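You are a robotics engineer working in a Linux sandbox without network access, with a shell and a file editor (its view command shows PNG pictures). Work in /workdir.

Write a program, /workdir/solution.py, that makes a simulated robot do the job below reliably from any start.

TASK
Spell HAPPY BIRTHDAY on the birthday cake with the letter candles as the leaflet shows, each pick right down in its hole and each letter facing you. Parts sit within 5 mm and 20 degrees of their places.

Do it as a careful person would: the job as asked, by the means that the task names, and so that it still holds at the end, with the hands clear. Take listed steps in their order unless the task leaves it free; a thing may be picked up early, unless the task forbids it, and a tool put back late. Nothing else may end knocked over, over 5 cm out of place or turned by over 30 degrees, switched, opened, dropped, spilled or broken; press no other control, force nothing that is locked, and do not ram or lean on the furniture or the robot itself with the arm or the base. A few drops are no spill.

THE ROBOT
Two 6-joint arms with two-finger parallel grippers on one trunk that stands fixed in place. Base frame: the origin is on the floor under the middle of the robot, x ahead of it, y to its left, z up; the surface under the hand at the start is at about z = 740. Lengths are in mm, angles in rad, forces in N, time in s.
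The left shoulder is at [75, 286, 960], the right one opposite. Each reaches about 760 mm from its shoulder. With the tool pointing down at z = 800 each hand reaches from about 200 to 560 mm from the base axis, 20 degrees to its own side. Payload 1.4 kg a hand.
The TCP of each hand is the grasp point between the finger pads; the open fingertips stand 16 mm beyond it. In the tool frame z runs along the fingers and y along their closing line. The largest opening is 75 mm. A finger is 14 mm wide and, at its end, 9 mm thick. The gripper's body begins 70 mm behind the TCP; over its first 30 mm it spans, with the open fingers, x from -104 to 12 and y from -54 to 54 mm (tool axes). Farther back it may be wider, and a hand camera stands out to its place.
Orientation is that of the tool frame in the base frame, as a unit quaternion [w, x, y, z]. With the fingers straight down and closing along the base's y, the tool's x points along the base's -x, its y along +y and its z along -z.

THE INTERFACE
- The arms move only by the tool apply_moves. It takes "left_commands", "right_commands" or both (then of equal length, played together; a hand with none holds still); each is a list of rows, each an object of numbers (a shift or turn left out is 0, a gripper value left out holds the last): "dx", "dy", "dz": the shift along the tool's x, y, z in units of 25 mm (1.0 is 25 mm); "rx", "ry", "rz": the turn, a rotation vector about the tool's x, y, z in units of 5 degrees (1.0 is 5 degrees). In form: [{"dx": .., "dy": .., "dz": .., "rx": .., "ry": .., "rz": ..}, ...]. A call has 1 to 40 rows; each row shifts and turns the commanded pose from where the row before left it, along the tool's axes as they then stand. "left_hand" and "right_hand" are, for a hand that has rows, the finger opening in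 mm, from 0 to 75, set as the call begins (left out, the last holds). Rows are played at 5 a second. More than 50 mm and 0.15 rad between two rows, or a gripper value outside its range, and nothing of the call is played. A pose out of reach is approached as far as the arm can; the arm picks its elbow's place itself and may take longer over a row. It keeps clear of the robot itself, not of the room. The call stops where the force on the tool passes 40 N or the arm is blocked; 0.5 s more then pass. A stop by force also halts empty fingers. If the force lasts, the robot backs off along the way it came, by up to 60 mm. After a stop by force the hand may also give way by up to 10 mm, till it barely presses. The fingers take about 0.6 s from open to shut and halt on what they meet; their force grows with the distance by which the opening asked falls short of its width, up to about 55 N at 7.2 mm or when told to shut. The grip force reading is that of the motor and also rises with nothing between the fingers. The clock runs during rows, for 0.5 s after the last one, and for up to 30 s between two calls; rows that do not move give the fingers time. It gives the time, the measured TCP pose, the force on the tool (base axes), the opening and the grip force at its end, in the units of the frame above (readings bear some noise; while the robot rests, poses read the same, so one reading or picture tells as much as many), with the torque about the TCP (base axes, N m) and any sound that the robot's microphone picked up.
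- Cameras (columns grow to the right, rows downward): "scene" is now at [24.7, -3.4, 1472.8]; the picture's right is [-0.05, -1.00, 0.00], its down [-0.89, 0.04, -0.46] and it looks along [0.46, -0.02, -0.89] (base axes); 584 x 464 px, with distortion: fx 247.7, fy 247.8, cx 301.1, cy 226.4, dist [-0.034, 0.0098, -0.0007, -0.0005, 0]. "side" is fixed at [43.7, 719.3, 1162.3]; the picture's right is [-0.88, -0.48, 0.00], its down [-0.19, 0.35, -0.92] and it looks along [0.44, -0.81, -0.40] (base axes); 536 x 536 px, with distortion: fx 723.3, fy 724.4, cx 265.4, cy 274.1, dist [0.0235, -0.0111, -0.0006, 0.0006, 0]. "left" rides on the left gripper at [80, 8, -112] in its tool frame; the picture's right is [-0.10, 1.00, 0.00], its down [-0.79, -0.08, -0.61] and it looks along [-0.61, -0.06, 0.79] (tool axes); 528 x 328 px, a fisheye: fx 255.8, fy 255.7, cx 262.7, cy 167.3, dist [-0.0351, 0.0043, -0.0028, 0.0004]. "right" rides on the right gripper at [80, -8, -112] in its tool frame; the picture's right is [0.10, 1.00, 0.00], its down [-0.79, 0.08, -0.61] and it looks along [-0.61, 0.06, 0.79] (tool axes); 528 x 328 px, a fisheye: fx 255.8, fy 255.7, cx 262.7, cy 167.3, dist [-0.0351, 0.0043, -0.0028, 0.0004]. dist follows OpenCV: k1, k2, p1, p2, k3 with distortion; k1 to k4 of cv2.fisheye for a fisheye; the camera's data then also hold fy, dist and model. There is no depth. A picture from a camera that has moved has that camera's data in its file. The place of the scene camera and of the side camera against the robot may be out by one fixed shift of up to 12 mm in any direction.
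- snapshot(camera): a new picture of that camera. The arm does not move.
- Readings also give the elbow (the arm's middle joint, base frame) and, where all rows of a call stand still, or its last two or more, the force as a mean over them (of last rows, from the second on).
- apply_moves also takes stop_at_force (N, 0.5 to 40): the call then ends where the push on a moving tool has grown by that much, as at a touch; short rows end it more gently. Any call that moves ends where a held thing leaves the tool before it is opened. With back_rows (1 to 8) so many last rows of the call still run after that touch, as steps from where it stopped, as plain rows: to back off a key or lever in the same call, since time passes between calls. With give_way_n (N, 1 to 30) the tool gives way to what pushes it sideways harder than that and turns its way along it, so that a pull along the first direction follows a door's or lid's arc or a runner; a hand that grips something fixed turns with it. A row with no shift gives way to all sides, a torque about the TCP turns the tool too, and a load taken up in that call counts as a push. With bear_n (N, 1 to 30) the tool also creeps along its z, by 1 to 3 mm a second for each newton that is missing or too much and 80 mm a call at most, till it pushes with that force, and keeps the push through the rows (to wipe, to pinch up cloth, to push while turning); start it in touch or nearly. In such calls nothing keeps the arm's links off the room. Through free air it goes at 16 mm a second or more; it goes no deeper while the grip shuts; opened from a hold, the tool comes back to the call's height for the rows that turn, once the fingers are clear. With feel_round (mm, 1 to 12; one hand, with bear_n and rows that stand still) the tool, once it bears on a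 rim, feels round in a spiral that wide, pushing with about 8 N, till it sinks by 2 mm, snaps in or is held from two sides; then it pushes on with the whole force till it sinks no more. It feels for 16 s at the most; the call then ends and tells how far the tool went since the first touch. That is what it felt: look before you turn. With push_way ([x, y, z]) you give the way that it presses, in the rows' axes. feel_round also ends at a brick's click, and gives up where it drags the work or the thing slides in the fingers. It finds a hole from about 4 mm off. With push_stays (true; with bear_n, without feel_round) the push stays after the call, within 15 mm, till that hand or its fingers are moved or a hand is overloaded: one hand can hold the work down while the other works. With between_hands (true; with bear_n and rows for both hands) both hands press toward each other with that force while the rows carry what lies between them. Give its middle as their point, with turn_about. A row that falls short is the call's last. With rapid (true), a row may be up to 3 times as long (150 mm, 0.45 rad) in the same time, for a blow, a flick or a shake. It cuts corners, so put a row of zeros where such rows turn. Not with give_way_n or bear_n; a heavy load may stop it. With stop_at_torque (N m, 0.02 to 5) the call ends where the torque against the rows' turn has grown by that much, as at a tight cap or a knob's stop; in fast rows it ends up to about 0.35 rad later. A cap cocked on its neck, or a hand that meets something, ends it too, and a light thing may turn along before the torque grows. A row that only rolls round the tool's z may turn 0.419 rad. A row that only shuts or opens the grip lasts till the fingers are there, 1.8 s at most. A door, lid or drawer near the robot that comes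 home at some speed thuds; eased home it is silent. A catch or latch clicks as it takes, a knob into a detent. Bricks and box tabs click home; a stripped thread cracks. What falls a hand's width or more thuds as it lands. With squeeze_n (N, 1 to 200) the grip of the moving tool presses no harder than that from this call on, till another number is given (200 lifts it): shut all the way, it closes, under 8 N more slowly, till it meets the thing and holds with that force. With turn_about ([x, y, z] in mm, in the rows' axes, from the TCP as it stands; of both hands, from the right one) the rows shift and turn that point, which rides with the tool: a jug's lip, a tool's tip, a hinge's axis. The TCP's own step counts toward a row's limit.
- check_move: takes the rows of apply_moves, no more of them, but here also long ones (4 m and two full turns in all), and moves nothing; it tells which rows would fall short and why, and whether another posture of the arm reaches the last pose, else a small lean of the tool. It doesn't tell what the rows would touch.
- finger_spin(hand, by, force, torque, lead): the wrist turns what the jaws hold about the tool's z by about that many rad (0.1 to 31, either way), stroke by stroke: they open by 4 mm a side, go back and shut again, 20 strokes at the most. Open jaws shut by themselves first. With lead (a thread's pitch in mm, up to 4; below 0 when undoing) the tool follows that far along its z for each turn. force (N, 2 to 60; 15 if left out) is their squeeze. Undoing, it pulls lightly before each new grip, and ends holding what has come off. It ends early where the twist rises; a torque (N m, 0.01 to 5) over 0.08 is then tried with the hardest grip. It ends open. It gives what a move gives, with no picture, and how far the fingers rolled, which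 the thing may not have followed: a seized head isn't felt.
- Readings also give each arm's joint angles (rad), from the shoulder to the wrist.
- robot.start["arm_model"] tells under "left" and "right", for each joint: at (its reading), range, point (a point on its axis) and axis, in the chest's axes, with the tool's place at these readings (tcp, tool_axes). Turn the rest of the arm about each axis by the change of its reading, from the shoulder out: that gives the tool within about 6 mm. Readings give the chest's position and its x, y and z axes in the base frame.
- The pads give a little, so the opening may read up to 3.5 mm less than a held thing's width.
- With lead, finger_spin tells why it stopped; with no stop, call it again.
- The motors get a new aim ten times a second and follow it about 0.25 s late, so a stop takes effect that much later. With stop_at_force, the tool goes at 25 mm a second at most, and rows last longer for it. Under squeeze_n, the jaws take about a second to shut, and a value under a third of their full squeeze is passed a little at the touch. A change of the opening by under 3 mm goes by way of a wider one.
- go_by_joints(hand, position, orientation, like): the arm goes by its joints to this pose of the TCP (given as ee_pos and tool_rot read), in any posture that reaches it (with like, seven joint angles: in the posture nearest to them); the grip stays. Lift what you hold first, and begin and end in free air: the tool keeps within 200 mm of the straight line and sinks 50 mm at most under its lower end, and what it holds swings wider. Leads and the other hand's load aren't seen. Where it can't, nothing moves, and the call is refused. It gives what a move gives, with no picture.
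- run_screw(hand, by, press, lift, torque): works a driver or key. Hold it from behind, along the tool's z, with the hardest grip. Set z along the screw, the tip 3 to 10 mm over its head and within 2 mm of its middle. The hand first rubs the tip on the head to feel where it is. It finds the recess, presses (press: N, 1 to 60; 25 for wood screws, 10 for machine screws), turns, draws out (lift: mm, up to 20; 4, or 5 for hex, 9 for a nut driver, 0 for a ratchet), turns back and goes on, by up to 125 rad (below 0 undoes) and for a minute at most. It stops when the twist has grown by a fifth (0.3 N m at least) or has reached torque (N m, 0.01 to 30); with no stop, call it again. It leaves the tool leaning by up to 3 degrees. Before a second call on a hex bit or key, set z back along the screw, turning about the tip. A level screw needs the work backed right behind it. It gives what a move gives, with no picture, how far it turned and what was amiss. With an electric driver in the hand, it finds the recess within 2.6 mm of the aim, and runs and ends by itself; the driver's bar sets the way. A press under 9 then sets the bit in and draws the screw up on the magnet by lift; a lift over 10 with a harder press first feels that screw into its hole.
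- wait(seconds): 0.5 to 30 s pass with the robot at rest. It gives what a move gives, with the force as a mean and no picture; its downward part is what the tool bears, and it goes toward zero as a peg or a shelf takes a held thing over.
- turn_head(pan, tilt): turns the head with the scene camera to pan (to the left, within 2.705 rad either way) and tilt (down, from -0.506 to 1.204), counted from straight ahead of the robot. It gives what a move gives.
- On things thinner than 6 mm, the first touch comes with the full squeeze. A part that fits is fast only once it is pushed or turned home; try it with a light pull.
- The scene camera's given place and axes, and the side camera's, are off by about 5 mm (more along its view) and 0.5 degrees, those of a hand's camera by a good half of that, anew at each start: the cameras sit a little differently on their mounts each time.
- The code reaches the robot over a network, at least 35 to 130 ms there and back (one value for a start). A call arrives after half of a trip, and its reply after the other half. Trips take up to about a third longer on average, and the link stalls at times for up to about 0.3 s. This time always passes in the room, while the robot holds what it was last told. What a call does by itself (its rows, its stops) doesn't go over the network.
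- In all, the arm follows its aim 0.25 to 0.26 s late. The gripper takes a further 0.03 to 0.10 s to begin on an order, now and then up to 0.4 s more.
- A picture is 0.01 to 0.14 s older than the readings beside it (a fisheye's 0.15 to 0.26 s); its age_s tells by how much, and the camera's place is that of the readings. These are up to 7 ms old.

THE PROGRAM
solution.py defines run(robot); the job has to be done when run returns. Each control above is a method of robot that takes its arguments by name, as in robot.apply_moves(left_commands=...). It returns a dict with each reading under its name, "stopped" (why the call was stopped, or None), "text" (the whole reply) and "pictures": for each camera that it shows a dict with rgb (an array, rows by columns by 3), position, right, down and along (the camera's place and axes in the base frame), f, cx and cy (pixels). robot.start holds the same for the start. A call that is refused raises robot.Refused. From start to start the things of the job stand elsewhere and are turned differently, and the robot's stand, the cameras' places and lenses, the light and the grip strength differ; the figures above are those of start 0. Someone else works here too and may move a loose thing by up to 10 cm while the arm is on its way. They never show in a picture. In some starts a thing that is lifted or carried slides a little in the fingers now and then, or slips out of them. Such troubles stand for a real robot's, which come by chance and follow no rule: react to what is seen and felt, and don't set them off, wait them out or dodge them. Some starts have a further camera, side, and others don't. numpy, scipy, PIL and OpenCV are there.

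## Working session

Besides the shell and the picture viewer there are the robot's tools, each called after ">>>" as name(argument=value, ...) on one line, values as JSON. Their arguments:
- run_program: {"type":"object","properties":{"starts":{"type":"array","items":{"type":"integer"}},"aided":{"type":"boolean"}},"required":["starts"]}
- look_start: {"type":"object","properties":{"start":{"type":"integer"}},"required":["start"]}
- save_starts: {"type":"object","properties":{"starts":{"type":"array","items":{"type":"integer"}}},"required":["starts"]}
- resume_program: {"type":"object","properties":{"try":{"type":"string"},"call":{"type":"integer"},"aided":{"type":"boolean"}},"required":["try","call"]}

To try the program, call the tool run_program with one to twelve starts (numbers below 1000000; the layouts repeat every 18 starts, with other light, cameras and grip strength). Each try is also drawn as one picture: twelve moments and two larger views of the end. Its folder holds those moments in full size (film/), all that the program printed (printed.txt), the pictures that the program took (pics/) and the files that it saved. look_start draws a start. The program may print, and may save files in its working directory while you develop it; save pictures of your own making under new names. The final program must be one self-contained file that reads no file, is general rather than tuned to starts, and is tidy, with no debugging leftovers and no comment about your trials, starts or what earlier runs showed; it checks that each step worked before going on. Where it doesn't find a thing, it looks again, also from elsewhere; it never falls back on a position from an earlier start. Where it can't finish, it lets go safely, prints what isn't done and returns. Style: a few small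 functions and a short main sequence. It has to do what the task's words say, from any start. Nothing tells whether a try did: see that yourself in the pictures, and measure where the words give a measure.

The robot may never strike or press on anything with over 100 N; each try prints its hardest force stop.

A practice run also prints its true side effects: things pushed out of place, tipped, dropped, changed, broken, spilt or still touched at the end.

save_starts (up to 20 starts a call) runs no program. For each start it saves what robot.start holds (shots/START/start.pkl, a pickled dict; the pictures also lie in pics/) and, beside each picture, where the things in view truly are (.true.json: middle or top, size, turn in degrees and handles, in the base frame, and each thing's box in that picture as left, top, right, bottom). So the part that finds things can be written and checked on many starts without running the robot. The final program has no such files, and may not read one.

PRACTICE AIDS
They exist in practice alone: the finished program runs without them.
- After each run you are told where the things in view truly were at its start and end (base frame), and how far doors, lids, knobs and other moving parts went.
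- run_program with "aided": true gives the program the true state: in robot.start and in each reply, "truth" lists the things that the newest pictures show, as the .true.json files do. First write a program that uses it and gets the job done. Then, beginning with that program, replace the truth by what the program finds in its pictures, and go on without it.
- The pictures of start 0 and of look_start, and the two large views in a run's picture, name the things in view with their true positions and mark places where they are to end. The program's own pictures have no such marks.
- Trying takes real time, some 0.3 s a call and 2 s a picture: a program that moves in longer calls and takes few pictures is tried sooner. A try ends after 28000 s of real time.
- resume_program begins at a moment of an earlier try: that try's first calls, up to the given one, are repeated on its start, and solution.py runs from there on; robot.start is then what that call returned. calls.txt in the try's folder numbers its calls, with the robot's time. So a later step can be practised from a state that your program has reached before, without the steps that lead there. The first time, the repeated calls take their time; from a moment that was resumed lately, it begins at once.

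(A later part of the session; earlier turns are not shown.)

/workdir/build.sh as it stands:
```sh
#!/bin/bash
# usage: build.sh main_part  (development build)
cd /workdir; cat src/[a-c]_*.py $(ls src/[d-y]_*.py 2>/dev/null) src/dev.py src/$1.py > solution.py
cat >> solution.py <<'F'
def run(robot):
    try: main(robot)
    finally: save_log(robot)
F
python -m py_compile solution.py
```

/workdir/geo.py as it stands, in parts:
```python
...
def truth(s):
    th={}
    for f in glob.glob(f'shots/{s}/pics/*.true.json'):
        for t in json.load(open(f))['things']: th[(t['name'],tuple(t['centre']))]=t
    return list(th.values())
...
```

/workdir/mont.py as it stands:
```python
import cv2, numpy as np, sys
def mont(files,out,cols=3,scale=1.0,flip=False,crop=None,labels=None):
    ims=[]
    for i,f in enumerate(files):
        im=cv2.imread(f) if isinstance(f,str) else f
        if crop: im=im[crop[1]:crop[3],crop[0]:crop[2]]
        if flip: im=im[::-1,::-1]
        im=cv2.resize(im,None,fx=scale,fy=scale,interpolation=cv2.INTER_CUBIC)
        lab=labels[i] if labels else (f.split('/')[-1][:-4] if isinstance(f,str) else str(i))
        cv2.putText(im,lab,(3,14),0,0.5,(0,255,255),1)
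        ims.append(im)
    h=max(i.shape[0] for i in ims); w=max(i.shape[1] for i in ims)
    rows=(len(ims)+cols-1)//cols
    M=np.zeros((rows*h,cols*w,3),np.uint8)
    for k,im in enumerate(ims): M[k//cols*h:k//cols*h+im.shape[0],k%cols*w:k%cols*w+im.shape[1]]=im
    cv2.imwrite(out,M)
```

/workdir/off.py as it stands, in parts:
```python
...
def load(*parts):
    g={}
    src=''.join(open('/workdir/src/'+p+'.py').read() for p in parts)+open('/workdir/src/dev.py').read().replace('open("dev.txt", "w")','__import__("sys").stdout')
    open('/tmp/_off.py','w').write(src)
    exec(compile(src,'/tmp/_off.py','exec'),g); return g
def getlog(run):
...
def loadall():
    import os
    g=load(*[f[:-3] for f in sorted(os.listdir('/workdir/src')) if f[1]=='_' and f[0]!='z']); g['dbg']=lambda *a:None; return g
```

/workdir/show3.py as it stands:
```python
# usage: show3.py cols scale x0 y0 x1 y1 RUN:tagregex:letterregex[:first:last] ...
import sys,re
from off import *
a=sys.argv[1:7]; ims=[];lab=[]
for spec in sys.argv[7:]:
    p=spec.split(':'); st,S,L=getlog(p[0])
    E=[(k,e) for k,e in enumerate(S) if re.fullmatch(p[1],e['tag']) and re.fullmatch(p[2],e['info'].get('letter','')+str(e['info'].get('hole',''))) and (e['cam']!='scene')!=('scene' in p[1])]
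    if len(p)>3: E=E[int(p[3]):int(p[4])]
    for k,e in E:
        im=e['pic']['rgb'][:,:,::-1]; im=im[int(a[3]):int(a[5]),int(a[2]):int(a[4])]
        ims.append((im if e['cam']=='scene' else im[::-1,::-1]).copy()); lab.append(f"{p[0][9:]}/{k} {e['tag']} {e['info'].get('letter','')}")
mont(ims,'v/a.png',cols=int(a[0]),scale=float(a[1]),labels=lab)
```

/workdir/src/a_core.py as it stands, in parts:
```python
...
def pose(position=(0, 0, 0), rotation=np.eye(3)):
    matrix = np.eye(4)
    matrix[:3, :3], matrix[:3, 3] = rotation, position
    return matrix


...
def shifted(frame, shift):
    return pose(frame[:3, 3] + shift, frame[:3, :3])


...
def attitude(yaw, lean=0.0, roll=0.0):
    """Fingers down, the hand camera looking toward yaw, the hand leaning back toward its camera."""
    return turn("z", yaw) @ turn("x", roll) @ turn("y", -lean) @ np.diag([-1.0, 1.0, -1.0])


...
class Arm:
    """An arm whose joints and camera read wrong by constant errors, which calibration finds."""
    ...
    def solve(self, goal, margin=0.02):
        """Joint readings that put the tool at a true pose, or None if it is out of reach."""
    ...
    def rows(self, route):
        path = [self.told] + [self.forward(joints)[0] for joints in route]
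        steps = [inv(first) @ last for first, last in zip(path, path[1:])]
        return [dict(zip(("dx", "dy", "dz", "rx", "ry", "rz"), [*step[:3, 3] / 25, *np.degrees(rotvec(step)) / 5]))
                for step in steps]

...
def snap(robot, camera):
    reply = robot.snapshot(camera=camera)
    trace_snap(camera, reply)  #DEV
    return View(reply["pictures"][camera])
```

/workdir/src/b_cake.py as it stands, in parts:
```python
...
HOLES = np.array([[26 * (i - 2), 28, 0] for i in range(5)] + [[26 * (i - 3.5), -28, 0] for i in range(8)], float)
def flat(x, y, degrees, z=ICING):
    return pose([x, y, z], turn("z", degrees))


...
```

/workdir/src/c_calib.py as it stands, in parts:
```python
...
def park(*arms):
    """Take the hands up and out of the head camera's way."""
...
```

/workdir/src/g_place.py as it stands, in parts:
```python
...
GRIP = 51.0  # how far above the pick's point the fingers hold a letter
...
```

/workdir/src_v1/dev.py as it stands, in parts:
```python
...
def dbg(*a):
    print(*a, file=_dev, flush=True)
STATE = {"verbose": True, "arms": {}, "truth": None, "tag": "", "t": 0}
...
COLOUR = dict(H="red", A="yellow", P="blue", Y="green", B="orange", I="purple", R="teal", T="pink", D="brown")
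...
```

```bash
cd /workdir && cut -c1-300 runs/012_start24/dev.txt | head -90; cat runs/012_start24/printed.txt | head -50; echo; cut -c1-300 runs/012_start26/dev.txt | head -30
```

```text
calibration [-10.9  12.1   0.3   1.3] rms [0.3 0.4 0.9 0.5 0.5 0.6] tips [ 0.   0.3  0.1  0.  -0.1  0.1 -0.3 -0.1] (7, array([-0.1,  0.4,  0.1,  0.7,  2.3, -3.1]), array([-0.4,  0.1,  0. , -1.3,  0.1,  3.8])) (7, array([ 1.1,  0.3,  0.6, -2. ,  0.3, -1. ]), array([-0.2, -0.1, -0.2, -4.3,  1.1,  6.6]
calibration [-10.9  12.1   0.3   1.3] rms [0.3 0.4 0.9 0.5 0.5 0.6] tips [ 0.   0.3  0.1  0.  -0.1  0.1 -0.3 -0.1] (7, array([-0.1,  0.4,  0.1,  0.7,  2.3, -3.1]), array([-0.4,  0.1,  0. , -1.3,  0.1,  3.8])) (7, array([ 1.1,  0.3,  0.6, -2. ,  0.3, -1. ]), array([-0.2, -0.1, -0.2, -4.3,  1.1,  6.6]
cake [320.9  27.2] 165 room 196 505 [(array([249.3, 295.5]), -66), (array([ 333.6, -240.5]), -108)] gap 24
stroke 0.5 40 ([0, 70, 0], [0, 1, 0]) 10 {1: array([ 5.8, 11. , -0. ]), -1: array([ -4.2, -10. ,  -0. ])}
cake [339.6  37.2] -151 room 194 509 [(array([249.3, 295.5]), -66), (array([ 333.6, -240.5]), -108)] gap 10
stroke 1 61.20389243473835 ([120, 40, 0], [1, 0, 0]) -12 {1: array([ 3.9,  2.4, -0. ]), -1: array([-3.9, -2.1, -0. ])}
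cake [344.2  41.1] -90 room 195 507 [(array([249. , 291.8]), -63), (array([ 333.6, -240.5]), -108)] gap 3
stroke 1 0.20389243473834995 ([120, 0, 0], [1, 0, 0]) -0.35851211584062526 {1: array([ 5. ,  7.9, -0. ]), -1: array([ 5. , -8.1, -0. ])}
cake [408.3  41.6] -89 room 193 511 [(array([249.3, 295.5]), -66), (array([ 333.6, -240.5]), -108)] gap 15
===== 0 H 204.4
check: left hand would fall short: row 4, 5, 6 (row 4: the arm would meet the robot's body; short by 5.0 mm and 0.017 rad; no clear posture reaches the last pose from here)
check: left hand would fall short: row 4, 5, 6 (row 4: the arm would meet the robot's body; short by 6.0 mm and 0.017 rad; no clear posture reaches the last pose from here; it does with the tool turned by [0.105, 0.227, 0.07] rad about the base axes)
check: left hand would fall short: row 6 (row 6: the arm would meet the robot's body; short by 19.0 mm and 0.052 rad; no clear posture reaches the last pose from here; it does with the tool turned by [-0.227, 0.087, -0.105] rad about the base axes)
check: left hand would fall short: row 6 (row 6: the arm would meet the robot's body; short by 33.0 mm and 0.035 rad; no clear posture reaches the last pose from here; it does with the tool turned by [0.017, 0.262, -0.017] rad about the base axes)
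standing [244.8 356.5 748.5] -54 ([249.0, 346.0, 779.0], -66.0, 2) ['A', 'B', 'D', 'P', 'R', 'Y']
check: left hand would fall short: row 2, 3, 4, 5, 6, 7, 8, 9, 10, 11, 12, 13, 14, 15, 16, 17, 18, 19, 20, 21, 22, 23 (row 2: the arm would meet the robot's body; short by 12.0 mm and 0.175 rad; another posture of the arm reaches the last pose)
check: left hand would fall short: row 2, 3, 4, 5, 6, 7, 8, 9, 10, 11, 12, 13, 14, 15, 16, 17, 18, 19, 20, 21, 22, 23, 24 (row 2: the arm would meet the robot's body; short by 14.0 mm and 0.227 rad; another posture of the arm reaches the last pose)
check: left hand would fall short: row 2, 3, 4, 5, 6, 7, 8, 9, 10, 11, 12, 13, 14, 15, 16, 17, 18, 19, 20, 21, 22 (row 2: the arm would meet the robot's body; short by 11.0 mm and 0.175 rad; another posture of the arm reaches the last pose)
check: left hand would fall short: row 2, 3, 4, 5, 6, 7, 8, 9, 10, 11, 12, 13, 14, 15, 16, 17, 18, 19, 20, 21, 22, 23, 24 (row 2: the arm would meet the robot's body; short by 15.0 mm and 0.244 rad; another posture of the arm reaches the last pose)
check: left hand would fall short: row 2, 3, 4, 5, 6, 7, 8, 9, 10, 11, 12, 13, 14, 15, 16, 17, 18, 19, 20, 21, 22, 23 (row 2: the arm would meet the robot's body; short by 8.0 mm and 0.122 rad; another posture of the arm reaches the last pose)
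check: left hand would fall short: row 2, 3, 4, 5, 6, 7, 8, 9, 10, 11, 12, 13, 14, 15, 16, 17, 18, 19, 20, 21, 22, 23, 24 (row 2: the arm would meet the robot's body; short by 10.0 mm and 0.14 rad; another posture of the arm reaches the last pose)
check: left hand would fall short: row 2, 3, 4, 5, 6, 7, 8, 9, 10, 11, 12, 13, 14, 15, 16, 17, 18, 19, 20, 21, 22 (row 2: the arm would meet the robot's body; short by 7.0 mm and 0.087 rad; another posture of the arm reaches the last pose)
check: left hand would fall short: row 2, 3, 4, 5, 6, 7, 8, 9, 10, 11, 12, 13, 14, 15, 16, 17, 18, 19, 20, 21, 22, 23, 24, 25, 26, 27, 28, 29, 30 (row 2: the arm would meet the robot's body; short by 12.0 mm and 0.175 rad; another posture of the arm reaches the last pose)
check: left hand would fall short: row 2, 3, 4, 5, 6, 7, 8, 9, 10, 11, 12, 13, 14, 15, 16, 17, 18, 19, 20, 21, 22, 23 (row 2: the arm would meet the robot's body; short by 16.0 mm and 0.279 rad; another posture of the arm reaches the last pose)
check: left hand would fall short: row 2, 3, 4, 5, 6, 7, 8, 9, 10, 11, 12, 13, 14, 15, 16, 17, 18, 19, 20, 21, 22, 23, 24 (row 2: the arm would meet the robot's body; short by 17.0 mm and 0.297 rad; another posture of the arm reaches the last pose)
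check: left hand would fall short: row 2, 3, 4, 5, 6, 7, 8, 9, 10, 11, 12, 13, 14, 15, 16, 17, 18, 19, 20, 21, 22 (row 2: the arm would meet the robot's body; short by 14.0 mm and 0.244 rad; another posture of the arm reaches the last pose)
check: left hand would fall short: row 2, 3, 4, 5, 6, 7, 8, 9, 10, 11, 12, 13, 14, 15, 16, 17, 18, 19, 20, 21, 22, 23, 24 (row 2: the arm would meet the robot's body; short by 18.0 mm and 0.332 rad; another posture of the arm reaches the last pose)
check: left hand would fall short: row 2, 3, 4, 5, 6, 7, 8, 9, 10, 11, 12, 13, 14, 15, 16, 17, 18, 19, 20, 21, 22, 23 (row 2: the arm would meet the robot's body; short by 4.0 mm and 0.052 rad; another posture of the arm reaches the last pose)
check: left hand would fall short: row 2, 3, 4, 5, 6, 7, 8, 9, 10, 11, 12, 13, 14, 15, 16, 17, 18, 19, 20, 21, 22, 23 (row 2: the arm would meet the robot's body; short by 7.0 mm and 0.07 rad; another posture of the arm reaches the last pose)
check: left hand would fall short: row 3, 4, 5, 6, 7, 8, 9, 10, 11, 12, 13, 14, 15, 16, 17, 18, 19, 20, 21 (row 3: the arm would meet the robot's body; short by 19.0 mm and 0.192 rad; another posture of the arm reaches the last pose)
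check: left hand would fall short: row 2, 3, 4, 5, 6, 7, 8, 9, 10, 11, 12, 13, 14, 15, 16, 17, 18, 19, 20, 21, 22, 23, 24, 25, 26, 27, 28, 29, 30 (row 2: the arm would meet the robot's body; short by 8.0 mm and 0.087 rad; another posture of the arm reaches the last pose)
check: left hand would fall short: row 2, 3, 4, 5, 6, 7, 8, 9, 10, 11, 12, 13, 14, 15, 16, 17, 18, 19, 20, 21, 22, 23 (row 2: the arm would meet the robot's body; short by 20.0 mm and 0.349 rad; another posture of the arm reaches the last pose)
check: left hand would fall short: row 2, 3, 4, 5, 6, 7, 8, 9, 10, 11, 12, 13, 14, 15, 16, 17, 18, 19, 20, 21, 22, 23 (row 2: the arm would meet the robot's body; short by 21.0 mm and 0.367 rad; another posture of the arm reaches the last pose)
check: left hand would fall short: row 2, 3, 4, 5, 6, 7, 8, 9, 10, 11, 12, 13, 14, 15, 16, 17, 18, 19, 20, 21, 22, 23 (row 2: the arm would meet the robot's body; short by 19.0 mm and 0.332 rad; another posture of the arm reaches the last pose)
check: left hand would fall short: row 3, 4, 5, 6, 7, 8, 9, 10, 11, 12, 13, 14, 15, 16, 17, 18, 19, 20, 21, 22 (row 3: the arm would meet the robot's body; short by 17.0 mm and 0.122 rad; another posture of the arm reaches the last pose)
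check: left hand would fall short: row 3, 4, 5, 6, 7, 8, 9, 10, 11, 12, 13, 14, 15, 16, 17, 18, 19, 20, 21, 22, 23, 24, 25, 26, 27, 28, 29, 30 (row 3: the arm would meet the robot's body; short by 20.0 mm and 0.157 rad; another posture of the arm reaches the last pose)
check: left hand would fall short: row 3, 4, 5, 6, 7, 8, 9, 10, 11, 12, 13, 14, 15, 16, 17, 18, 19, 20 (row 3: the arm would meet the robot's body; short by 12.0 mm and 0.087 rad; another posture of the arm reaches the last pose)
check: left hand would fall short: row 2, 3, 4, 5, 6, 7, 8, 9, 10, 11, 12, 13, 14, 15, 16, 17, 18, 19, 20, 21, 22, 23 (row 2: the arm would meet the robot's body; short by 24.0 mm and 0.419 rad; another posture of the arm reaches the last pose)
TROUBLE the left hand can't reach the candle [211.4 263.7 895. ] 75.1
cake [408.3  41.6] -89 room 193 511 [(array([249.3, 295.5]), -66), (array([ 333.6, -240.5]), -108)] gap 15
[('birthd', [410.0, 32.0, 785.0], -90.0, 0), ('pale c', [253.0, 290.0, 755.0], -66.0, 0), ('dark c', [324.0, -251.0, 755.0], -108.0, 0)]
check: left hand would fall short: row 6 (row 6: the arm would meet the robot's body; short by 18.0 mm and 0.052 rad; no clear posture reaches the last pose from here; it does with the tool turned by [-0.227, 0.087, -0.105] rad about the base axes)
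check: left hand would fall short: row 6 (row 6: the arm would meet the robot's body; short by 33.0 mm and 0.035 rad; no clear posture reaches the last pose from here; it does with the tool turned by [0.017, 0.262, -0.017] rad about the base axes)
standing [245.7 355.9 748.3] -62 ([249.0, 346.0, 779.0], -66.0, 2) ['A', 'B', 'D', 'P', 'R', 'Y']
check: left hand would fall short: row 2, 3, 4, 5, 6, 7, 8, 9, 10, 11, 12, 13, 14, 15, 16, 17, 18, 19, 20, 21, 22, 23 (row 2: the arm would meet the robot's body; short by 15.0 mm and 0.227 rad; another posture of the arm reaches the last pose)
check: left hand would fall short: row 2, 3, 4, 5, 6, 7, 8, 9, 10, 11, 12, 13, 14, 15, 16, 17, 18, 19, 20, 21, 22, 23 (row 2: the arm would meet the robot's body; short by 15.0 mm and 0.244 rad; another posture of the arm reaches the last pose)
check: left hand would fall short: row 2, 3, 4, 5, 6, 7, 8, 9, 10, 11, 12, 13, 14, 15, 16, 17, 18, 19, 20, 21, 22 (row 2: the arm would meet the robot's body; short by 13.0 mm and 0.209 rad; another posture of the arm reaches the last pose)
check: left hand would fall short: row 2, 3, 4, 5, 6, 7, 8, 9, 10, 11, 12, 13, 14, 15, 16, 17, 18, 19, 20, 21, 22, 23, 24 (row 2: the arm would meet the robot's body; short by 16.0 mm and 0.279 rad; another posture of the arm reaches the last pose)
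check: left hand would fall short: row 2, 3, 4, 5, 6, 7, 8, 9, 10, 11, 12, 13, 14, 15, 16, 17, 18, 19, 20, 21, 22, 23 (row 2: the arm would meet the robot's body; short by 10.0 mm and 0.157 rad; another posture of the arm reaches the last pose)
check: left hand would fall short: row 2, 3, 4, 5, 6, 7, 8, 9, 10, 11, 12, 13, 14, 15, 16, 17, 18, 19, 20, 21, 22, 23, 24 (row 2: the arm would meet the robot's body; short by 12.0 mm and 0.192 rad; another posture of the arm reaches the last pose)
check: left hand would fall short: row 2, 3, 4, 5, 6, 7, 8, 9, 10, 11, 12, 13, 14, 15, 16, 17, 18, 19, 20, 21, 22 (row 2: the arm would meet the robot's body; short by 9.0 mm and 0.14 rad; another posture of the arm reaches the last pose)
check: left hand would fall short: row 2, 3, 4, 5, 6, 7, 8, 9, 10, 11, 12, 13, 14, 15, 16, 17, 18, 19, 20, 21, 22, 23, 24, 25, 26, 27, 28, 29, 30 (row 2: the arm would meet the robot's body; short by 14.0 mm and 0.209 rad; another posture of the arm reaches the last pose)
check: left hand would fall short: row 2, 3, 4, 5, 6, 7, 8, 9, 10, 11, 12, 13, 14, 15, 16, 17, 18, 19, 20, 21, 22, 23 (row 2: the arm would meet the robot's body; short by 18.0 mm and 0.314 rad; another posture of the arm reaches the last pose)
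check: left hand would fall short: row 2, 3, 4, 5, 6, 7, 8, 9, 10, 11, 12, 13, 14, 15, 16, 17, 18, 19, 20, 21, 22, 23 (row 2: the arm would meet the robot's body; short by 19.0 mm and 0.332 rad; another posture of the arm reaches the last pose)
check: left hand would fall short: row 2, 3, 4, 5, 6, 7, 8, 9, 10, 11, 12, 13, 14, 15, 16, 17, 18, 19, 20, 21, 22 (row 2: the arm would meet the robot's body; short by 17.0 mm and 0.314 rad; another posture of the arm reaches the last pose)
check: left hand would fall short: row 2, 3, 4, 5, 6, 7, 8, 9, 10, 11, 12, 13, 14, 15, 16, 17, 18, 19, 20, 21, 22, 23 (row 2: the arm would meet the robot's body; short by 7.0 mm and 0.087 rad; another posture of the arm reaches the last pose)
check: left hand would fall short: row 2, 3, 4, 5, 6, 7, 8, 9, 10, 11, 12, 13, 14, 15, 16, 17, 18, 19, 20, 21, 22, 23, 24 (row 2: the arm would meet the robot's body; short by 8.0 mm and 0.105 rad; another posture of the arm reaches the last pose)
check: left hand would fall short: row 2, 3, 4, 5, 6, 7, 8, 9, 10, 11, 12, 13, 14, 15, 16, 17, 18, 19, 20, 21, 22 (row 2: the arm would meet the robot's body; short by 5.0 mm and 0.052 rad; another posture of the arm reaches the last pose)
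check: left hand would fall short: row 2, 3, 4, 5, 6, 7, 8, 9, 10, 11, 12, 13, 14, 15, 16, 17, 18, 19, 20, 21, 22, 23, 24, 25, 26, 27, 28, 29, 30 (row 2: the arm would meet the robot's body; short by 10.0 mm and 0.14 rad; another posture of the arm reaches the last pose)
check: left hand would fall short: row 2, 3, 4, 5, 6, 7, 8, 9, 10, 11, 12, 13, 14, 15, 16, 17, 18, 19, 20, 21, 22, 23 (row 2: the arm would meet the robot's body; short by 22.0 mm and 0.401 rad; another posture of the arm reaches the last pose)
check: left hand would fall short: row 2, 3, 4, 5, 6, 7, 8, 9, 10, 11, 12, 13, 14, 15, 16, 17, 18, 19, 20, 21, 22, 23 (row 2: the arm would meet the robot's body; short by 22.0 mm and 0.384 rad; another posture of the arm reaches the last pose)
check: left hand would fall short: row 3, 4, 5, 6, 7, 8, 9, 10, 11, 12, 13, 14, 15, 16, 17, 18, 19, 20, 21, 22 (row 3: the arm would meet the robot's body; short by 20.0 mm and 0.157 rad; another posture of the arm reaches the last pose)
check: left hand would fall short: row 2, 3, 4, 5, 6, 7, 8, 9, 10, 11, 12, 13, 14, 15, 16, 17, 18, 19, 20, 21, 22, 23, 24 (row 2: the arm would meet the robot's body; short by 5.0 mm and 0.052 rad; another posture of the arm reaches the last pose)
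check: left hand would fall short: row 3, 4, 5, 6, 7, 8, 9, 10, 11, 12, 13, 14, 15, 16, 17, 18, 19, 20, 21 (row 3: the arm would meet the robot's body; short by 17.0 mm and 0.14 rad; another posture of the arm reaches the last pose)
TROUBLE the left hand can't reach the candle [211.9 262.9 895.3] 75.1
cake [408.3  41.6] -89 room 193 511 [(array([249.3, 295.5]), -66), (array([ 333.6, -240.5]), -108)] gap 15
[('birthd', [410.0, 32.0, 785.0], -90.0, 0), ('pale c', [253.0, 290.0, 755.0], -66.0, 0), ('dark c', [324.0, -251.0, 755.0], -108.0, 0)]
standing [245.4 356.1 748.3] -64 ([249.0, 346.0, 779.0], -66.0, 2) ['A', 'B', 'D', 'P', 'R', 'Y']
check: left hand would fall short: row 2, 3, 4, 5, 6, 7, 8, 9, 10, 11, 12, 13, 14, 15, 16, 17, 18, 19, 20, 21, 22, 23 (row 2: the arm would meet the robot's body; short by 15.0 mm and 0.227 rad; another posture of the arm reaches the last pose)
check: left hand would fall short: row 2, 3, 4, 5, 6, 7, 8, 9, 10, 11, 12, 13, 14, 15, 16, 17, 18, 19, 20, 21, 22, 23 (row 2: the arm would meet the robot's body; short by 16.0 mm and 0.279 rad; another posture of the arm reaches the last pose)
check: left hand would fall short: row 2, 3, 4, 5, 6, 7, 8, 9, 10, 11, 12, 13, 14, 15, 16, 17, 18, 19, 20, 21, 22 (row 2: the arm would meet the robot's body; short by 14.0 mm and 0.209 rad; another posture of the arm reaches the last pose)
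check: left hand would fall short: row 2, 3, 4, 5, 6, 7, 8, 9, 10, 11, 12, 13, 14, 15, 16, 17, 18, 19, 20, 21, 22, 23, 24 (row 2: the arm would meet the robot's body; short by 17.0 mm and 0.297 rad; another posture of the arm reaches the last pose)
check: left hand would fall short: row 2, 3, 4, 5, 6, 7, 8, 9, 10, 11, 12, 13, 14, 15, 16, 17, 18, 19, 20, 21, 22, 23 (row 2: the arm would meet the robot's body; short by 10.0 mm and 0.157 rad; another posture of the arm reaches the last pose)
check: left hand would fall short: row 2, 3, 4, 5, 6, 7, 8, 9, 10, 11, 12, 13, 14, 15, 16, 17, 18, 19, 20, 21, 22, 23, 24 (row 2: the arm would meet the robot's body; short by 13.0 mm and 0.192 rad; another posture of the arm reaches the last pose)
check: left hand would fall short: row 2, 3, 4, 5, 6, 7, 8, 9, 10, 11, 12, 13, 14, 15, 16, 17, 18, 19, 20, 21, 22 (row 2: the arm would meet the robot's body; short by 9.0 mm and 0.14 rad; another posture of the arm reaches the last pose)
check: left hand would fall short: row 2, 3, 4, 5, 6, 7, 8, 9, 10, 11, 12, 13, 14, 15, 16, 17, 18, 19, 20, 21, 22, 23, 24, 25, 26, 27, 28, 29, 30 (row 2: the arm would meet the robot's body; short by 14.0 mm and 0.227 rad; another posture of the arm reaches the last pose)
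check: left hand would fall short: row 2, 3, 4, 5, 6, 7, 8, 9, 10, 11, 12, 13, 14, 15, 16, 17, 18, 19, 20, 21, 22, 23 (row 2: the arm would meet the robot's body; short by 18.0 mm and 0.332 rad; another posture of the arm reaches the last pose)
check: left hand would fall short: row 2, 3, 4, 5, 6, 7, 8, 9, 10, 11, 12, 13, 14, 15, 16, 17, 18, 19, 20, 21, 22, 23 (row 2: the arm would meet the robot's body; short by 19.0 mm and 0.332 rad; another posture of the arm reaches the last pose)
check: left hand would fall short: row 2, 3, 4, 5, 6, 7, 8, 9, 10, 11, 12, 13, 14, 15, 16, 17, 18, 19, 20, 21, 22, 23 (row 2: the arm would meet the robot's body; short by 17.0 mm and 0.314 rad; another posture of the arm reaches the last pose)
check: left hand would fall short: row 2, 3, 4, 5, 6, 7, 8, 9, 10, 11, 12, 13, 14, 15, 16, 17, 18, 19, 20, 21, 22, 23 (row 2: the arm would meet the robot's body; short by 7.0 mm and 0.087 rad; another posture of the arm reaches the last pose)
check: left hand would fall short: row 2, 3, 4, 5, 6, 7, 8, 9, 10, 11, 12, 13, 14, 15, 16, 17, 18, 19, 20, 21, 22, 23, 24 (row 2: the arm would meet the robot's body; short by 9.0 mm and 0.122 rad; another posture of the arm reaches the last pose)
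check: left hand would fall short: row 2, 3, 4, 5, 6, 7, 8, 9, 10, 11, 12, 13, 14, 15, 16, 17, 18, 19, 20, 21, 22 (row 2: the arm would meet the robot's body; short by 5.0 mm and 0.07 rad; another posture of the arm reaches the last pose)
check: left hand would fall short: row 2, 3, 4, 5, 6, 7, 8, 9, 10, 11, 12, 13, 14, 15, 16, 17, 18, 19, 20, 21, 22, 23, 24, 25, 26, 27, 28, 29, 30 (row 2: the arm would meet the robot's body; short by 10.0 mm and 0.14 rad; another posture of the arm reaches the last pose)
check: left hand would fall short: row 2, 3, 4, 5, 6, 7, 8, 9, 10, 11, 12, 13, 14, 15, 16, 17, 18, 19, 20, 21, 22, 23 (row 2: the arm would meet the robot's body; short by 23.0 mm and 0.419 rad; another posture of the arm reaches the last pose)
check: left hand would fall short: row 2, 3, 4, 5, 6, 7, 8, 9, 10, 11, 12, 13, 14, 15, 16, 17, 18, 19, 20, 21, 22, 23 (row 2: the arm would meet the robot's body; short by 22.0 mm and 0.401 rad; another posture of the arm reaches the last pose)
check: left hand would fall short: row 3, 4, 5, 6, 7, 8, 9, 10, 11, 12, 13, 14, 15, 16, 17, 18, 19, 20, 21, 22 (row 3: the arm would meet the robot's body; short by 20.0 mm and 0.192 rad; another posture of the arm reaches the last pose)
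check: left hand would fall short: row 2, 3, 4, 5, 6, 7, 8, 9, 10, 11, 12, 13, 14, 15, 16, 17, 18, 19, 20, 21, 22, 23, 24 (row 2: the arm would meet the robot's body; short by 5.0 mm and 0.052 rad; another posture of the arm reaches the last pose)
check: left hand would fall short: row 3, 4, 5, 6, 7, 8, 9, 10, 11, 12, 13, 14, 15, 16, 17, 18, 19, 20, 21 (row 3: the arm would meet the robot's body; short by 17.0 mm and 0.14 rad; another posture of the arm reaches the last pose)
check: left hand would fall short: row 2, 3, 4, 5, 6, 7, 8, 9, 10, 11, 12, 13, 14, 15, 16, 17, 18, 19, 20, 21, 22, 23, 24, 25, 26, 27, 28, 29, 30 (row 2: the arm would meet the robot's body; short by 7.0 mm and 0.07 rad; another posture of the arm reaches the last pose)
TROUBLE the left hand can't reach the candle [212.1 263.2 896.7] 75.1
0 H the left hand can't reach the candle
0 H the left hand can't reach the candle
0 H the left hand can't reach the candle
1 A the left hand can't reach the candle
1 A the left hand can't reach the candle
1 A the left hand can't reach the candle
2 P the left hand can't reach the candle
2 P the left hand can't reach the candle
2 P the left hand can't reach the candle
3 P the left hand can't reach the candle
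3 P the left hand can't reach the candle
3 P the left hand can't reach the candle
4 Y the left hand can't reach the candle
4 Y the left hand can't reach the candle
4 Y the left hand can't reach the candle
6 I the right hand can't reach the candle
7 R the left hand can't reach the candle
7 R the left hand can't reach the candle
7 R the left hand can't reach the candle
9 H the left hand can't reach the candle
9 H the left hand can't reach the candle
9 H the left hand can't reach the candle
10 D no D is to be seen
10 D the D isn't where it should be
10 D no D is to be seen
11 A the left hand can't reach the candle
11 A the left hand can't reach the candle
11 A the left hand can't reach the candle
12 Y the left hand can't reach the candle
12 Y the left hand can't reach the candle
12 Y the left hand can't reach the candle

calibration [20.5  1.1  1.  -0.6] rms [0.4 0.2 0.7 0.5 0.6 0.5] tips [-0.   0.2  0.1  0.2 -0.1  0.6 -0.7 -0.4] (7, array([-0.1, -0.3,  0. , -4. ,  1.1,  0.2]), array([-0.1, -0.2,  0. ,  0.9, -0. ,  0.5])) (7, array([-0.5,  0.1, -0. , -4.3,  0.1,  4.2]), array([-0.5,  0.3, -0.2, -1.7, -1.3,  1.1]))
calibration [20.5  1.1  1.  -0.6] rms [0.4 0.2 0.7 0.5 0.6 0.5] tips [-0.   0.2  0.1  0.2 -0.1  0.6 -0.7 -0.4] (7, array([-0.1, -0.3,  0. , -4. ,  1.1,  0.2]), array([-0.1, -0.2,  0. ,  0.9, -0. ,  0.5])) (7, array([-0.5,  0.1, -0. , -4.3,  0.1,  4.2]), array([-0.5,  0.3, -0.2, -1.7, -1.3,  1.1]))
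cake [474.8 -37.9] 85 room 260 629 [(array([479.6, 320.9]), -66), (array([ 519.5, -423.9]), -123)] gap 57
check: left hand would fall short: row 28, 29, 30, 31, 32, 33, 34, 35, 36, 37, 38, 39 (row 28: the arm would meet the robot's body; short by 4.0 mm and 0.035 rad; another posture of the arm reaches the last pose)
check: right hand would fall short: row 36, 37, 38, 39 (row 36: the arm would meet the robot's body; short by 7.0 mm and 0.0 rad; another posture of the arm reaches the last pose)
stroke 1 -60 ([120, 0, 0], [1, 0, 0]) 10 {1: array([-7. , -8.1, -0. ]), -1: array([ 0.5, 11.1, -0. ])}
cake [373.    3.6] 29 room 260 626 [(array([479.6, 320.9]), -66), (array([ 519.5, -423.9]), -123)] gap 49
stroke 1 -100 ([0, 70, 0], [0, 1, 0]) 10 {1: array([  2.6, -11.6,  -0. ]), -1: array([-1.4, 11.4, -0. ])}
```

```bash
cd /workdir && grep -h "^grip" runs/01[12]_*/dev.txt | sort | uniq -c; python - <<'E'
from off import *
import numpy as np
np.set_printoptions(precision=2,suppress=True,linewidth=200)
st,S,L=getlog('012_start23')
for l in L:
    if l[0]=='move' and 360<l[2]<372 and l[1]=='right': print(l[2],l[3]['joints'],l[3]['aim']-l[3]['joints'],l[3]['force'],l[3]['tool'][:3,3])
print(np.array(st['arm_model']['right']['range']))
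E
grep -i -E "hardest|force" runs/012_start23/printed.txt | head -5; grep -E "^ *(1[0-9][0-9]|2[0-9][0-9])" runs/012_start23/calls.txt | awk '$0~/36[0-9]\./' | cut -c1-150
python show3.py 4 2 160 20 360 200 '012_start23:above|at|trouble|aisle:P3?:3:11'
```

```text
      1 grip -15 12
      3 grip -15 20
      2 grip -15 30
      2 grip -30 20
      3 grip -30 30
      1 grip -45 30
      6 grip 0 12
    118 grip 0 20
      4 grip 0 30
      1 grip 0 38
      2 grip 15 12
      9 grip 15 20
360.4 [ 0.01  1.25  0.61  1.18  0.92 -1.5 ] [ 0.01 -0.02  0.02 -0.02  0.   -0.  ] [ 7.2 -1.8  0.4] [ 586.87 -257.77  787.56]
361.5 [ 0.02  1.23  0.63  1.17  0.92 -1.5 ] [ 0.01 -0.01  0.01 -0.01  0.    0.  ] [ 3.8 -0.7  0.3] [ 588.36 -255.21  792.88]
362.5 [ 0.02  1.23  0.6   1.18  0.92 -1.5 ] [ 0.   -0.    0.02 -0.01  0.    0.  ] [-6.5  1.3  0. ] [ 592.77 -255.4   802.3 ]
363.6 [ 0.02  1.23  0.6   1.18  0.92 -1.5 ] [ 0.   -0.    0.02 -0.01  0.    0.  ] [-6.1  1.3  0. ] [ 592.77 -255.4   802.3 ]
364.9 [ 0.02  1.3   0.47  1.23  0.92 -1.54] [ 0.01  0.06 -0.1   0.09  0.01  0.  ] [-23.9  -0.3   0.5] [ 602.83 -254.91  799.51]
365.6 [ 0.01  1.29  0.53  1.2   0.9  -1.54] [ 0.02  0.11 -0.22  0.19  0.02 -0.01] [-10.1   1.5  -1.3] [ 596.05 -252.47  790.95]
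366.7 [ 0.01  1.3   0.53  1.21  0.9  -1.54] [ 0.   -0.01  0.   -0.01 -0.    0.  ] [-9.6  0.2 -3.4] [ 591.78 -252.6   783.62]
368.6 [-0.    1.25  0.59  1.16  0.87 -1.55] [ 0.01  0.09 -0.3   0.22  0.03  0.  ] [10.9  0.1 -2.1] [ 596.96 -254.86  794.29]
[[-2.58  3.02]
 [-1.54  2.06]
 [ 0.    0.  ]
 [ 0.03  3.05]
 [-1.54  1.54]
 [ 0.03  3.11]
 [-2.06  2.06]]
3 P a move was cut short (stopped in row 1 (right hand): the force on the tool passed its limit at 40 N (the readings are from after the stop); the commanded pose is now the measured one)
241 360.4 s apply_moves
242 361.5 s apply_moves
243 362.5 s apply_moves
244 363.6 s wait
245 363.6 s snapshot
246 364.9 s apply_moves
247 365.6 s apply_moves
248 366.7 s wait
249 366.8 s snapshot
250 368.6 s apply_moves
```

View /workdir/v/a.png

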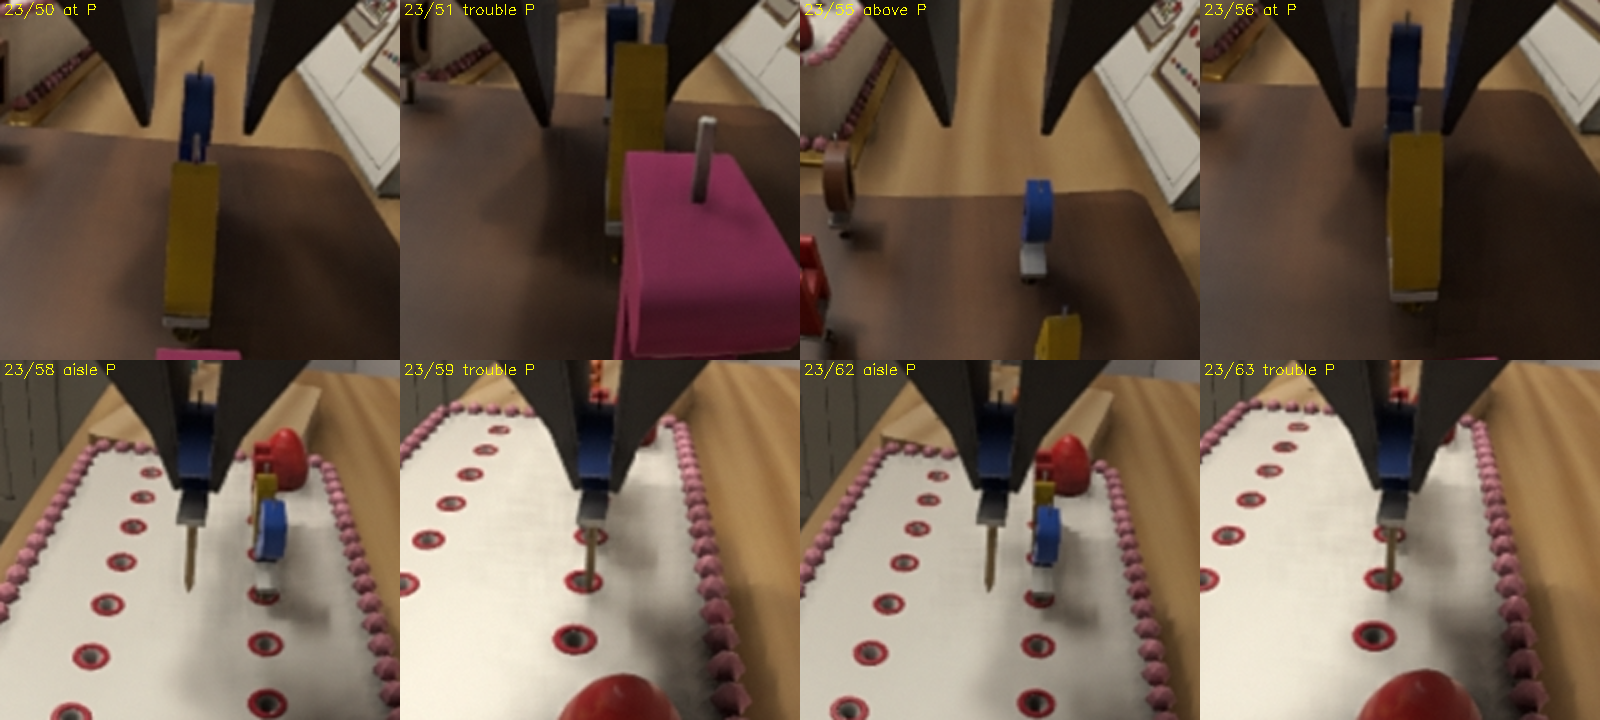

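```bash
cd /workdir && cat > an18.py <<'E'
from off import *
import json,numpy as np,types
g=loadall(); globals().update({k:v for k,v in g.items() if k[0]!='_'})
ORDER={'left':dict(H=[0],A=[1],P=[2],Y=[4],B=[5],R=[7]),'right':dict(P=[3],I=[6],T=[8],H=[9],D=[10],A=[11],Y=[12])}
inv_col={v:k for k,v in COLOUR.items()}
for s in range(18):
    st=pickle.load(open(f'shots/{s}/start.pkl','rb')); rb=types.SimpleNamespace(start=st)
    arms=[Arm(rb,h) for h in('left','right')]
    T={}
    for f in glob.glob(f'shots/{s}/pics/*.true.json'):
        j=json.load(open(f)); j=j['things'] if isinstance(j,dict) else j
        for t in j: T[(t['name'],tuple(t['centre']))]=t
    blocks=[[t for t in T.values() if n in t['name']][0] for n in('pale c','dark c')]
    out=[]
    cake=flat(400,0,-90)
    for t in T.values():
        if 'letter' not in t['name']: continue
        L=inv_col[t['name'].split()[0]]
        k=int(np.linalg.norm(np.subtract(t['centre'],blocks[0]['centre']))>np.linalg.norm(np.subtract(t['centre'],blocks[1]['centre'])))
        arm=arms[k]; hole=ORDER[arm.hand][L][0]
        candle=flat(*t['centre'][:2],t['yaw'],750); mouth=cake@pose(HOLES[hole])
        opts=[]
        for skew in (0,15,-15,30,-30,45,-45):
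            for lean in (20,28,12):
                hold=pose([0,0,GRIP],attitude(90-90*arm.side,lean)); grip=flat(0,0,skew,0)@hold
                stops=[shifted(candle,[0,0,55])@grip,candle@grip,shifted(candle,[0,0,80])@grip,shifted(mouth,[0,0,55])@hold,shifted(mouth,[0,0,-40])@hold]
                r=[arm.solve(x,0.08) for x in stops]
                if all(x is not None for x in r):
                    el=min(x[2] for x in r)
                    opts.append((abs(skew)/15+abs(lean-20)/10+12*max(0,1.0-el),skew,lean,el))
        if not opts: out.append(f'{arm.hand[0]}{L}:NONE'); continue
        c,skew,lean,el=min(opts)
        if (skew,lean)!=(0,20) or el<1: out.append(f'{arm.hand[0]}{L}:{skew},{lean},{el:.2f}')
    print(s,[(b['centre'][:2],b['yaw']) for b in blocks],len([t for t in T.values() if 'letter' in t['name']]),' '.join(out))
E
python an18.py
```

```text
0 [([404.0, 284.0], -83.0), ([437.0, -336.0], -80.0)] 13 lY:0,28,1.04 rI:-15,20,1.11 rT:0,12,1.20 rY:0,12,1.61
1 [([462.0, 309.0], -106.0), ([503.0, -345.0], -84.0)] 13 lY:15,28,1.04 rI:-15,20,1.11 lR:15,20,1.56 rT:-30,20,1.01 lH:0,12,1.17 rA:0,20,0.96
2 [([494.0, 340.0], -81.0), ([556.0, -327.0], -88.0)] 13 rP:-30,28,0.92 lY:0,28,1.04 rI:0,20,0.96 rT:-45,28,0.88 rA:-45,28,1.02
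3 [([466.0, 284.0], -60.0), ([455.0, -327.0], -98.0)] 13 lY:0,28,1.04
4 [([443.0, 255.0], -92.0), ([465.0, -339.0], -84.0)] 13 lY:0,28,1.04 rI:-15,20,1.11
5 [([434.0, 302.0], -107.0), ([582.0, -285.0], -87.0)] 13 rH:0,20,0.98 rP:-45,28,0.84 lY:15,28,1.04 rI:-30,20,1.02 lR:15,20,1.56 rT:-45,28,0.62 lH:0,12,1.17 rD:0,20,0.98 rA:-45,28,0.78 rY:-15,20,1.03
6 [([253.0, 290.0], -66.0), ([324.0, -251.0], -108.0)] 13 lY:0,28,1.04
7 [([416.0, 228.0], -69.0), ([506.0, -389.0], -94.0)] 13 rP:0,20,0.97 lY:0,28,1.04 rT:-30,20,0.98 rA:-15,20,1.00
8 [([456.0, 317.0], -66.0), ([495.0, -416.0], -122.0)] 13 rP:0,20,0.98 lY:0,28,1.04
9 [([392.0, 421.0], -89.0), ([468.0, -239.0], -90.0)] 13 lY:15,28,1.04 lR:15,20,1.56 lH:15,20,1.31
10 [([526.0, 320.0], -86.0), ([564.0, -358.0], -86.0)] 13 lP:15,20,0.94 rP:-45,28,0.99 lY:0,28,1.04 lB:15,20,0.94 rI:-30,20,0.97 rT:-45,28,0.57 lH:30,20,1.00 rA:-45,28,0.86 rY:0,20,0.95
11 [([517.0, 339.0], -104.0), ([564.0, -283.0], -112.0)] 13 lP:30,20,1.00 rP:-45,28,0.99 lY:15,28,1.04 lB:0,20,0.95 lR:15,20,1.22 rT:-15,28,1.06 lH:45,28,1.00 rD:0,28,1.11 rA:-15,28,0.94
12 [([418.0, 388.0], -62.0), ([494.0, -183.0], -96.0)] 13 rP:0,20,0.99 lY:0,28,1.04
13 [([304.0, 383.0], -107.0), ([421.0, -300.0], -53.0)] 13 rH:-15,12,1.32 lA:15,20,1.22 lP:15,20,1.10 rP:-15,20,1.22 lY:45,28,1.04 lB:0,12,1.61 rI:-45,20,1.10 lR:30,12,1.43 rT:-30,20,1.37 lH:30,20,1.31 rD:-15,20,1.56 rA:-15,12,1.53 rY:-30,20,1.71
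14 [([452.0, 416.0], -99.0), ([380.0, -224.0], -85.0)] 13 lA:0,12,1.05 lP:15,20,1.10 lY:15,28,1.04 lR:15,12,1.43 lH:15,20,1.06
15 [([317.0, 375.0], -78.0), ([396.0, -283.0], -61.0)] 13 rH:-15,20,1.47 lY:0,28,1.04 rI:-30,20,1.10 rT:-15,20,1.37 rA:-15,20,1.64 rY:-15,12,1.61
16 [([391.0, 308.0], -88.0), ([420.0, -348.0], -94.0)] 13 lY:0,28,1.04
17 [([280.0, 202.0], -97.0), ([459.0, -477.0], -110.0)] 13 lY:0,28,1.04 rT:0,20,0.99
```

```bash
cd /workdir && cat > src/exp8.py <<'E'
def main(robot):
    arms=[Arm(robot,h) for h in ('left','right')]
    STATE['verbose']=False
    park(*arms); snap(robot,'scene')
    T=STATE['truth']; blocks=[[t for t in T if n in t['name']][0] for n in('pale c','dark c')]
    import re
    for t in T:
        if 'letter' not in t['name'] or t['centre'][0]>300: continue
        k=int(np.linalg.norm(np.subtract(t['centre'],blocks[0]['centre']))>np.linalg.norm(np.subtract(t['centre'],blocks[1]['centre'])))
        arm=arms[k]; dbg(arm.hand,t['name'][:6],t['centre'],t['yaw'])
        for lean in (0,12,20,28):
            row=''
            for yaw in range(-135,91,15):
                tool=pose([*t['centre'][:2],801],attitude(arm.side*yaw,lean))
                r=[arm.solve(shifted(tool,[0,0,h]),0.08) for h in (55,0)]
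                if any(x is None for x in r): row+='.'; continue
                legs=np.linspace([arm.aim]+r[:-1],r,7,axis=1)[:,1:]
                text=robot.check_move(**{arm.hand+'_commands':arm.rows(legs.reshape(-1,6))})['text']
                m=re.search(r'short: row ([\d, ]+)',text); rows=[int(x) for x in re.findall(r'\d+',m.group(1))] if m else []
                row+='O' if not rows else ('x' if 12 in rows and 6 in rows else 'g' if 12 in rows else 'a' if 6 in rows else 'p')
            dbg('  ',lean,row)
E
./build.sh exp8
```

```text
(no output)
```

>>> run_program(starts=[6,17,13], aided=true)

```text
start 6: the program ran to its end; ended at 44 s after 504 calls; force stops 0; side effects: none; picture: runs/013_start6/film.png
truly, at the start (base frame, mm): birthday cake middle [321.0, 20.0, 785.0], turned 164.0 degrees; red letter candle middle [284.0, -211.0, 779.0], turned -108.0 degrees; yellow letter candle middle [228.0, 222.0, 779.0], turned -66.0 degrees; blue letter candle middle [271.0, 299.0, 779.0], turned -66.0 degrees; blue letter candle middle [359.0, -207.0, 779.0], turned -108.0 degrees; green letter candle middle [207.0, 270.0, 779.0], turned -66.0 degrees; orange letter candle middle [293.0, 252.0, 779.0], turned -66.0 degrees; purple letter candle middle [251.0, -308.0, 779.0], turned -108.0 degrees; teal letter candle middle [186.0, 317.0, 779.0], turned -66.0 degrees; pink letter candle middle [326.0, -306.0, 779.0], turned -108.0 degrees; red letter candle middle [249.0, 346.0, 779.0], turned -66.0 degrees; brown letter candle middle [301.0, -160.0, 779.0], turned -108.0 degrees; yellow letter candle middle [342.0, -256.0, 779.0], turned -108.0 degrees; green letter candle middle [268.0, -259.0, 779.0], turned -108.0 degrees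; dark candle block middle [324.0, -251.0, 755.0], turned -108.0 degrees; pale candle block middle [253.0, 290.0, 755.0], turned -66.0 degrees
truly, at the end (base frame, mm): birthday cake middle [321.0, 20.0, 785.0], turned 164.0 degrees; red letter candle middle [284.0, -211.0, 779.0], turned -108.0 degrees; yellow letter candle middle [228.0, 222.0, 779.0], turned -66.0 degrees; blue letter candle middle [271.0, 299.0, 779.0], turned -66.0 degrees; blue letter candle middle [359.0, -207.0, 779.0], turned -108.0 degrees; green letter candle middle [207.0, 270.0, 779.0], turned -66.0 degrees; orange letter candle middle [293.0, 252.0, 779.0], turned -66.0 degrees; purple letter candle middle [251.0, -308.0, 779.0], turned -108.0 degrees; teal letter candle middle [186.0, 317.0, 779.0], turned -66.0 degrees; pink letter candle middle [326.0, -306.0, 779.0], turned -108.0 degrees; red letter candle middle [249.0, 346.0, 779.0], turned -66.0 degrees; brown letter candle middle [301.0, -160.0, 779.0], turned -108.0 degrees; yellow letter candle middle [342.0, -256.0, 779.0], turned -108.0 degrees; green letter candle middle [268.0, -259.0, 779.0], turned -108.0 degrees; pale candle block middle [253.0, 290.0, 755.0], turned -66.0 degrees; dark candle block middle [324.0, -251.0, 755.0], turned -108.0 degrees

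start 17: the program ran to its end; ended at 46 s after 295 calls; force stops 0; side effects: none; picture: runs/013_start17/film.png
truly, at the start (base frame, mm): birthday cake middle [322.0, -96.0, 785.0], turned -97.0 degrees; red letter candle middle [420.0, -436.0, 779.0], turned -110.0 degrees; yellow letter candle middle [223.0, 157.0, 779.0], turned -97.0 degrees; blue letter candle middle [300.0, 201.0, 779.0], turned -97.0 degrees; blue letter candle middle [496.0, -434.0, 779.0], turned -110.0 degrees; green letter candle middle [229.0, 209.0, 779.0], turned -97.0 degrees; orange letter candle middle [294.0, 149.0, 779.0], turned -97.0 degrees; purple letter candle middle [385.0, -532.0, 779.0], turned -110.0 degrees; teal letter candle middle [236.0, 260.0, 779.0], turned -97.0 degrees; pink letter candle middle [460.0, -532.0, 779.0], turned -110.0 degrees; red letter candle middle [305.0, 252.0, 779.0], turned -97.0 degrees; brown letter candle middle [439.0, -386.0, 779.0], turned -110.0 degrees; yellow letter candle middle [477.0, -483.0, 779.0], turned -110.0 degrees; green letter candle middle [403.0, -483.0, 779.0], turned -110.0 degrees; pale candle block middle [280.0, 202.0, 755.0], turned -97.0 degrees; dark candle block middle [459.0, -477.0, 755.0], turned -110.0 degrees
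truly, at the end (base frame, mm): birthday cake middle [322.0, -96.0, 785.0], turned -97.0 degrees; red letter candle middle [420.0, -436.0, 779.0], turned -110.0 degrees; yellow letter candle middle [223.0, 157.0, 779.0], turned -97.0 degrees; blue letter candle middle [300.0, 201.0, 779.0], turned -97.0 degrees; blue letter candle middle [496.0, -434.0, 779.0], turned -110.0 degrees; green letter candle middle [229.0, 209.0, 779.0], turned -97.0 degrees; orange letter candle middle [294.0, 149.0, 779.0], turned -97.0 degrees; purple letter candle middle [385.0, -532.0, 779.0], turned -110.0 degrees; teal letter candle middle [236.0, 260.0, 779.0], turned -97.0 degrees; pink letter candle middle [460.0, -532.0, 779.0], turned -110.0 degrees; red letter candle middle [305.0, 252.0, 779.0], turned -97.0 degrees; brown letter candle middle [439.0, -386.0, 779.0], turned -110.0 degrees; yellow letter candle middle [477.0, -483.0, 779.0], turned -110.0 degrees; green letter candle middle [403.0, -483.0, 779.0], turned -110.0 degrees; dark candle block middle [459.0, -477.0, 755.0], turned -110.0 degrees; pale candle block middle [280.0, 202.0, 755.0], turned -97.0 degrees

start 13: the program ran to its end; ended at 16 s after 148 calls; force stops 0; side effects: none; picture: runs/013_start13/film.png
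truly, at the start (base frame, mm): birthday cake middle [346.0, 74.0, 785.0], turned 161.0 degrees; red letter candle middle [365.0, -310.0, 779.0], turned -53.0 degrees; yellow letter candle middle [240.0, 349.0, 779.0], turned -107.0 degrees; blue letter candle middle [323.0, 378.0, 779.0], turned -107.0 degrees; blue letter candle middle [405.0, -246.0, 779.0], turned -53.0 degrees; green letter candle middle [255.0, 399.0, 779.0], turned -107.0 degrees; orange letter candle middle [308.0, 328.0, 779.0], turned -107.0 degrees; purple letter candle middle [427.0, -392.0, 779.0], turned -53.0 degrees; teal letter candle middle [271.0, 448.0, 779.0], turned -107.0 degrees; pink letter candle middle [468.0, -329.0, 779.0], turned -53.0 degrees; red letter candle middle [338.0, 427.0, 779.0], turned -107.0 degrees; brown letter candle middle [334.0, -267.0, 779.0], turned -53.0 degrees; yellow letter candle middle [436.0, -288.0, 779.0], turned -53.0 degrees; green letter candle middle [396.0, -351.0, 779.0], turned -53.0 degrees; dark candle block middle [421.0, -300.0, 755.0], turned -53.0 degrees; pale candle block middle [304.0, 383.0, 755.0], turned -107.0 degrees
truly, at the end (base frame, mm): birthday cake middle [346.0, 74.0, 785.0], turned 161.0 degrees; red letter candle middle [365.0, -310.0, 779.0], turned -53.0 degrees; yellow letter candle middle [240.0, 349.0, 779.0], turned -107.0 degrees; blue letter candle middle [323.0, 378.0, 779.0], turned -107.0 degrees; blue letter candle middle [405.0, -246.0, 779.0], turned -53.0 degrees; green letter candle middle [255.0, 399.0, 779.0], turned -107.0 degrees; orange letter candle middle [308.0, 328.0, 779.0], turned -107.0 degrees; purple letter candle middle [427.0, -392.0, 779.0], turned -53.0 degrees; teal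 letter candle middle [271.0, 448.0, 779.0], turned -107.0 degrees; pink letter candle middle [468.0, -329.0, 779.0], turned -53.0 degrees; red letter candle middle [338.0, 427.0, 779.0], turned -107.0 degrees; brown letter candle middle [334.0, -267.0, 779.0], turned -53.0 degrees; yellow letter candle middle [436.0, -288.0, 779.0], turned -53.0 degrees; green letter candle middle [396.0, -351.0, 779.0], turned -53.0 degrees; pale candle block middle [304.0, 383.0, 755.0], turned -107.0 degrees; dark candle block middle [421.0, -300.0, 755.0], turned -53.0 degrees
```

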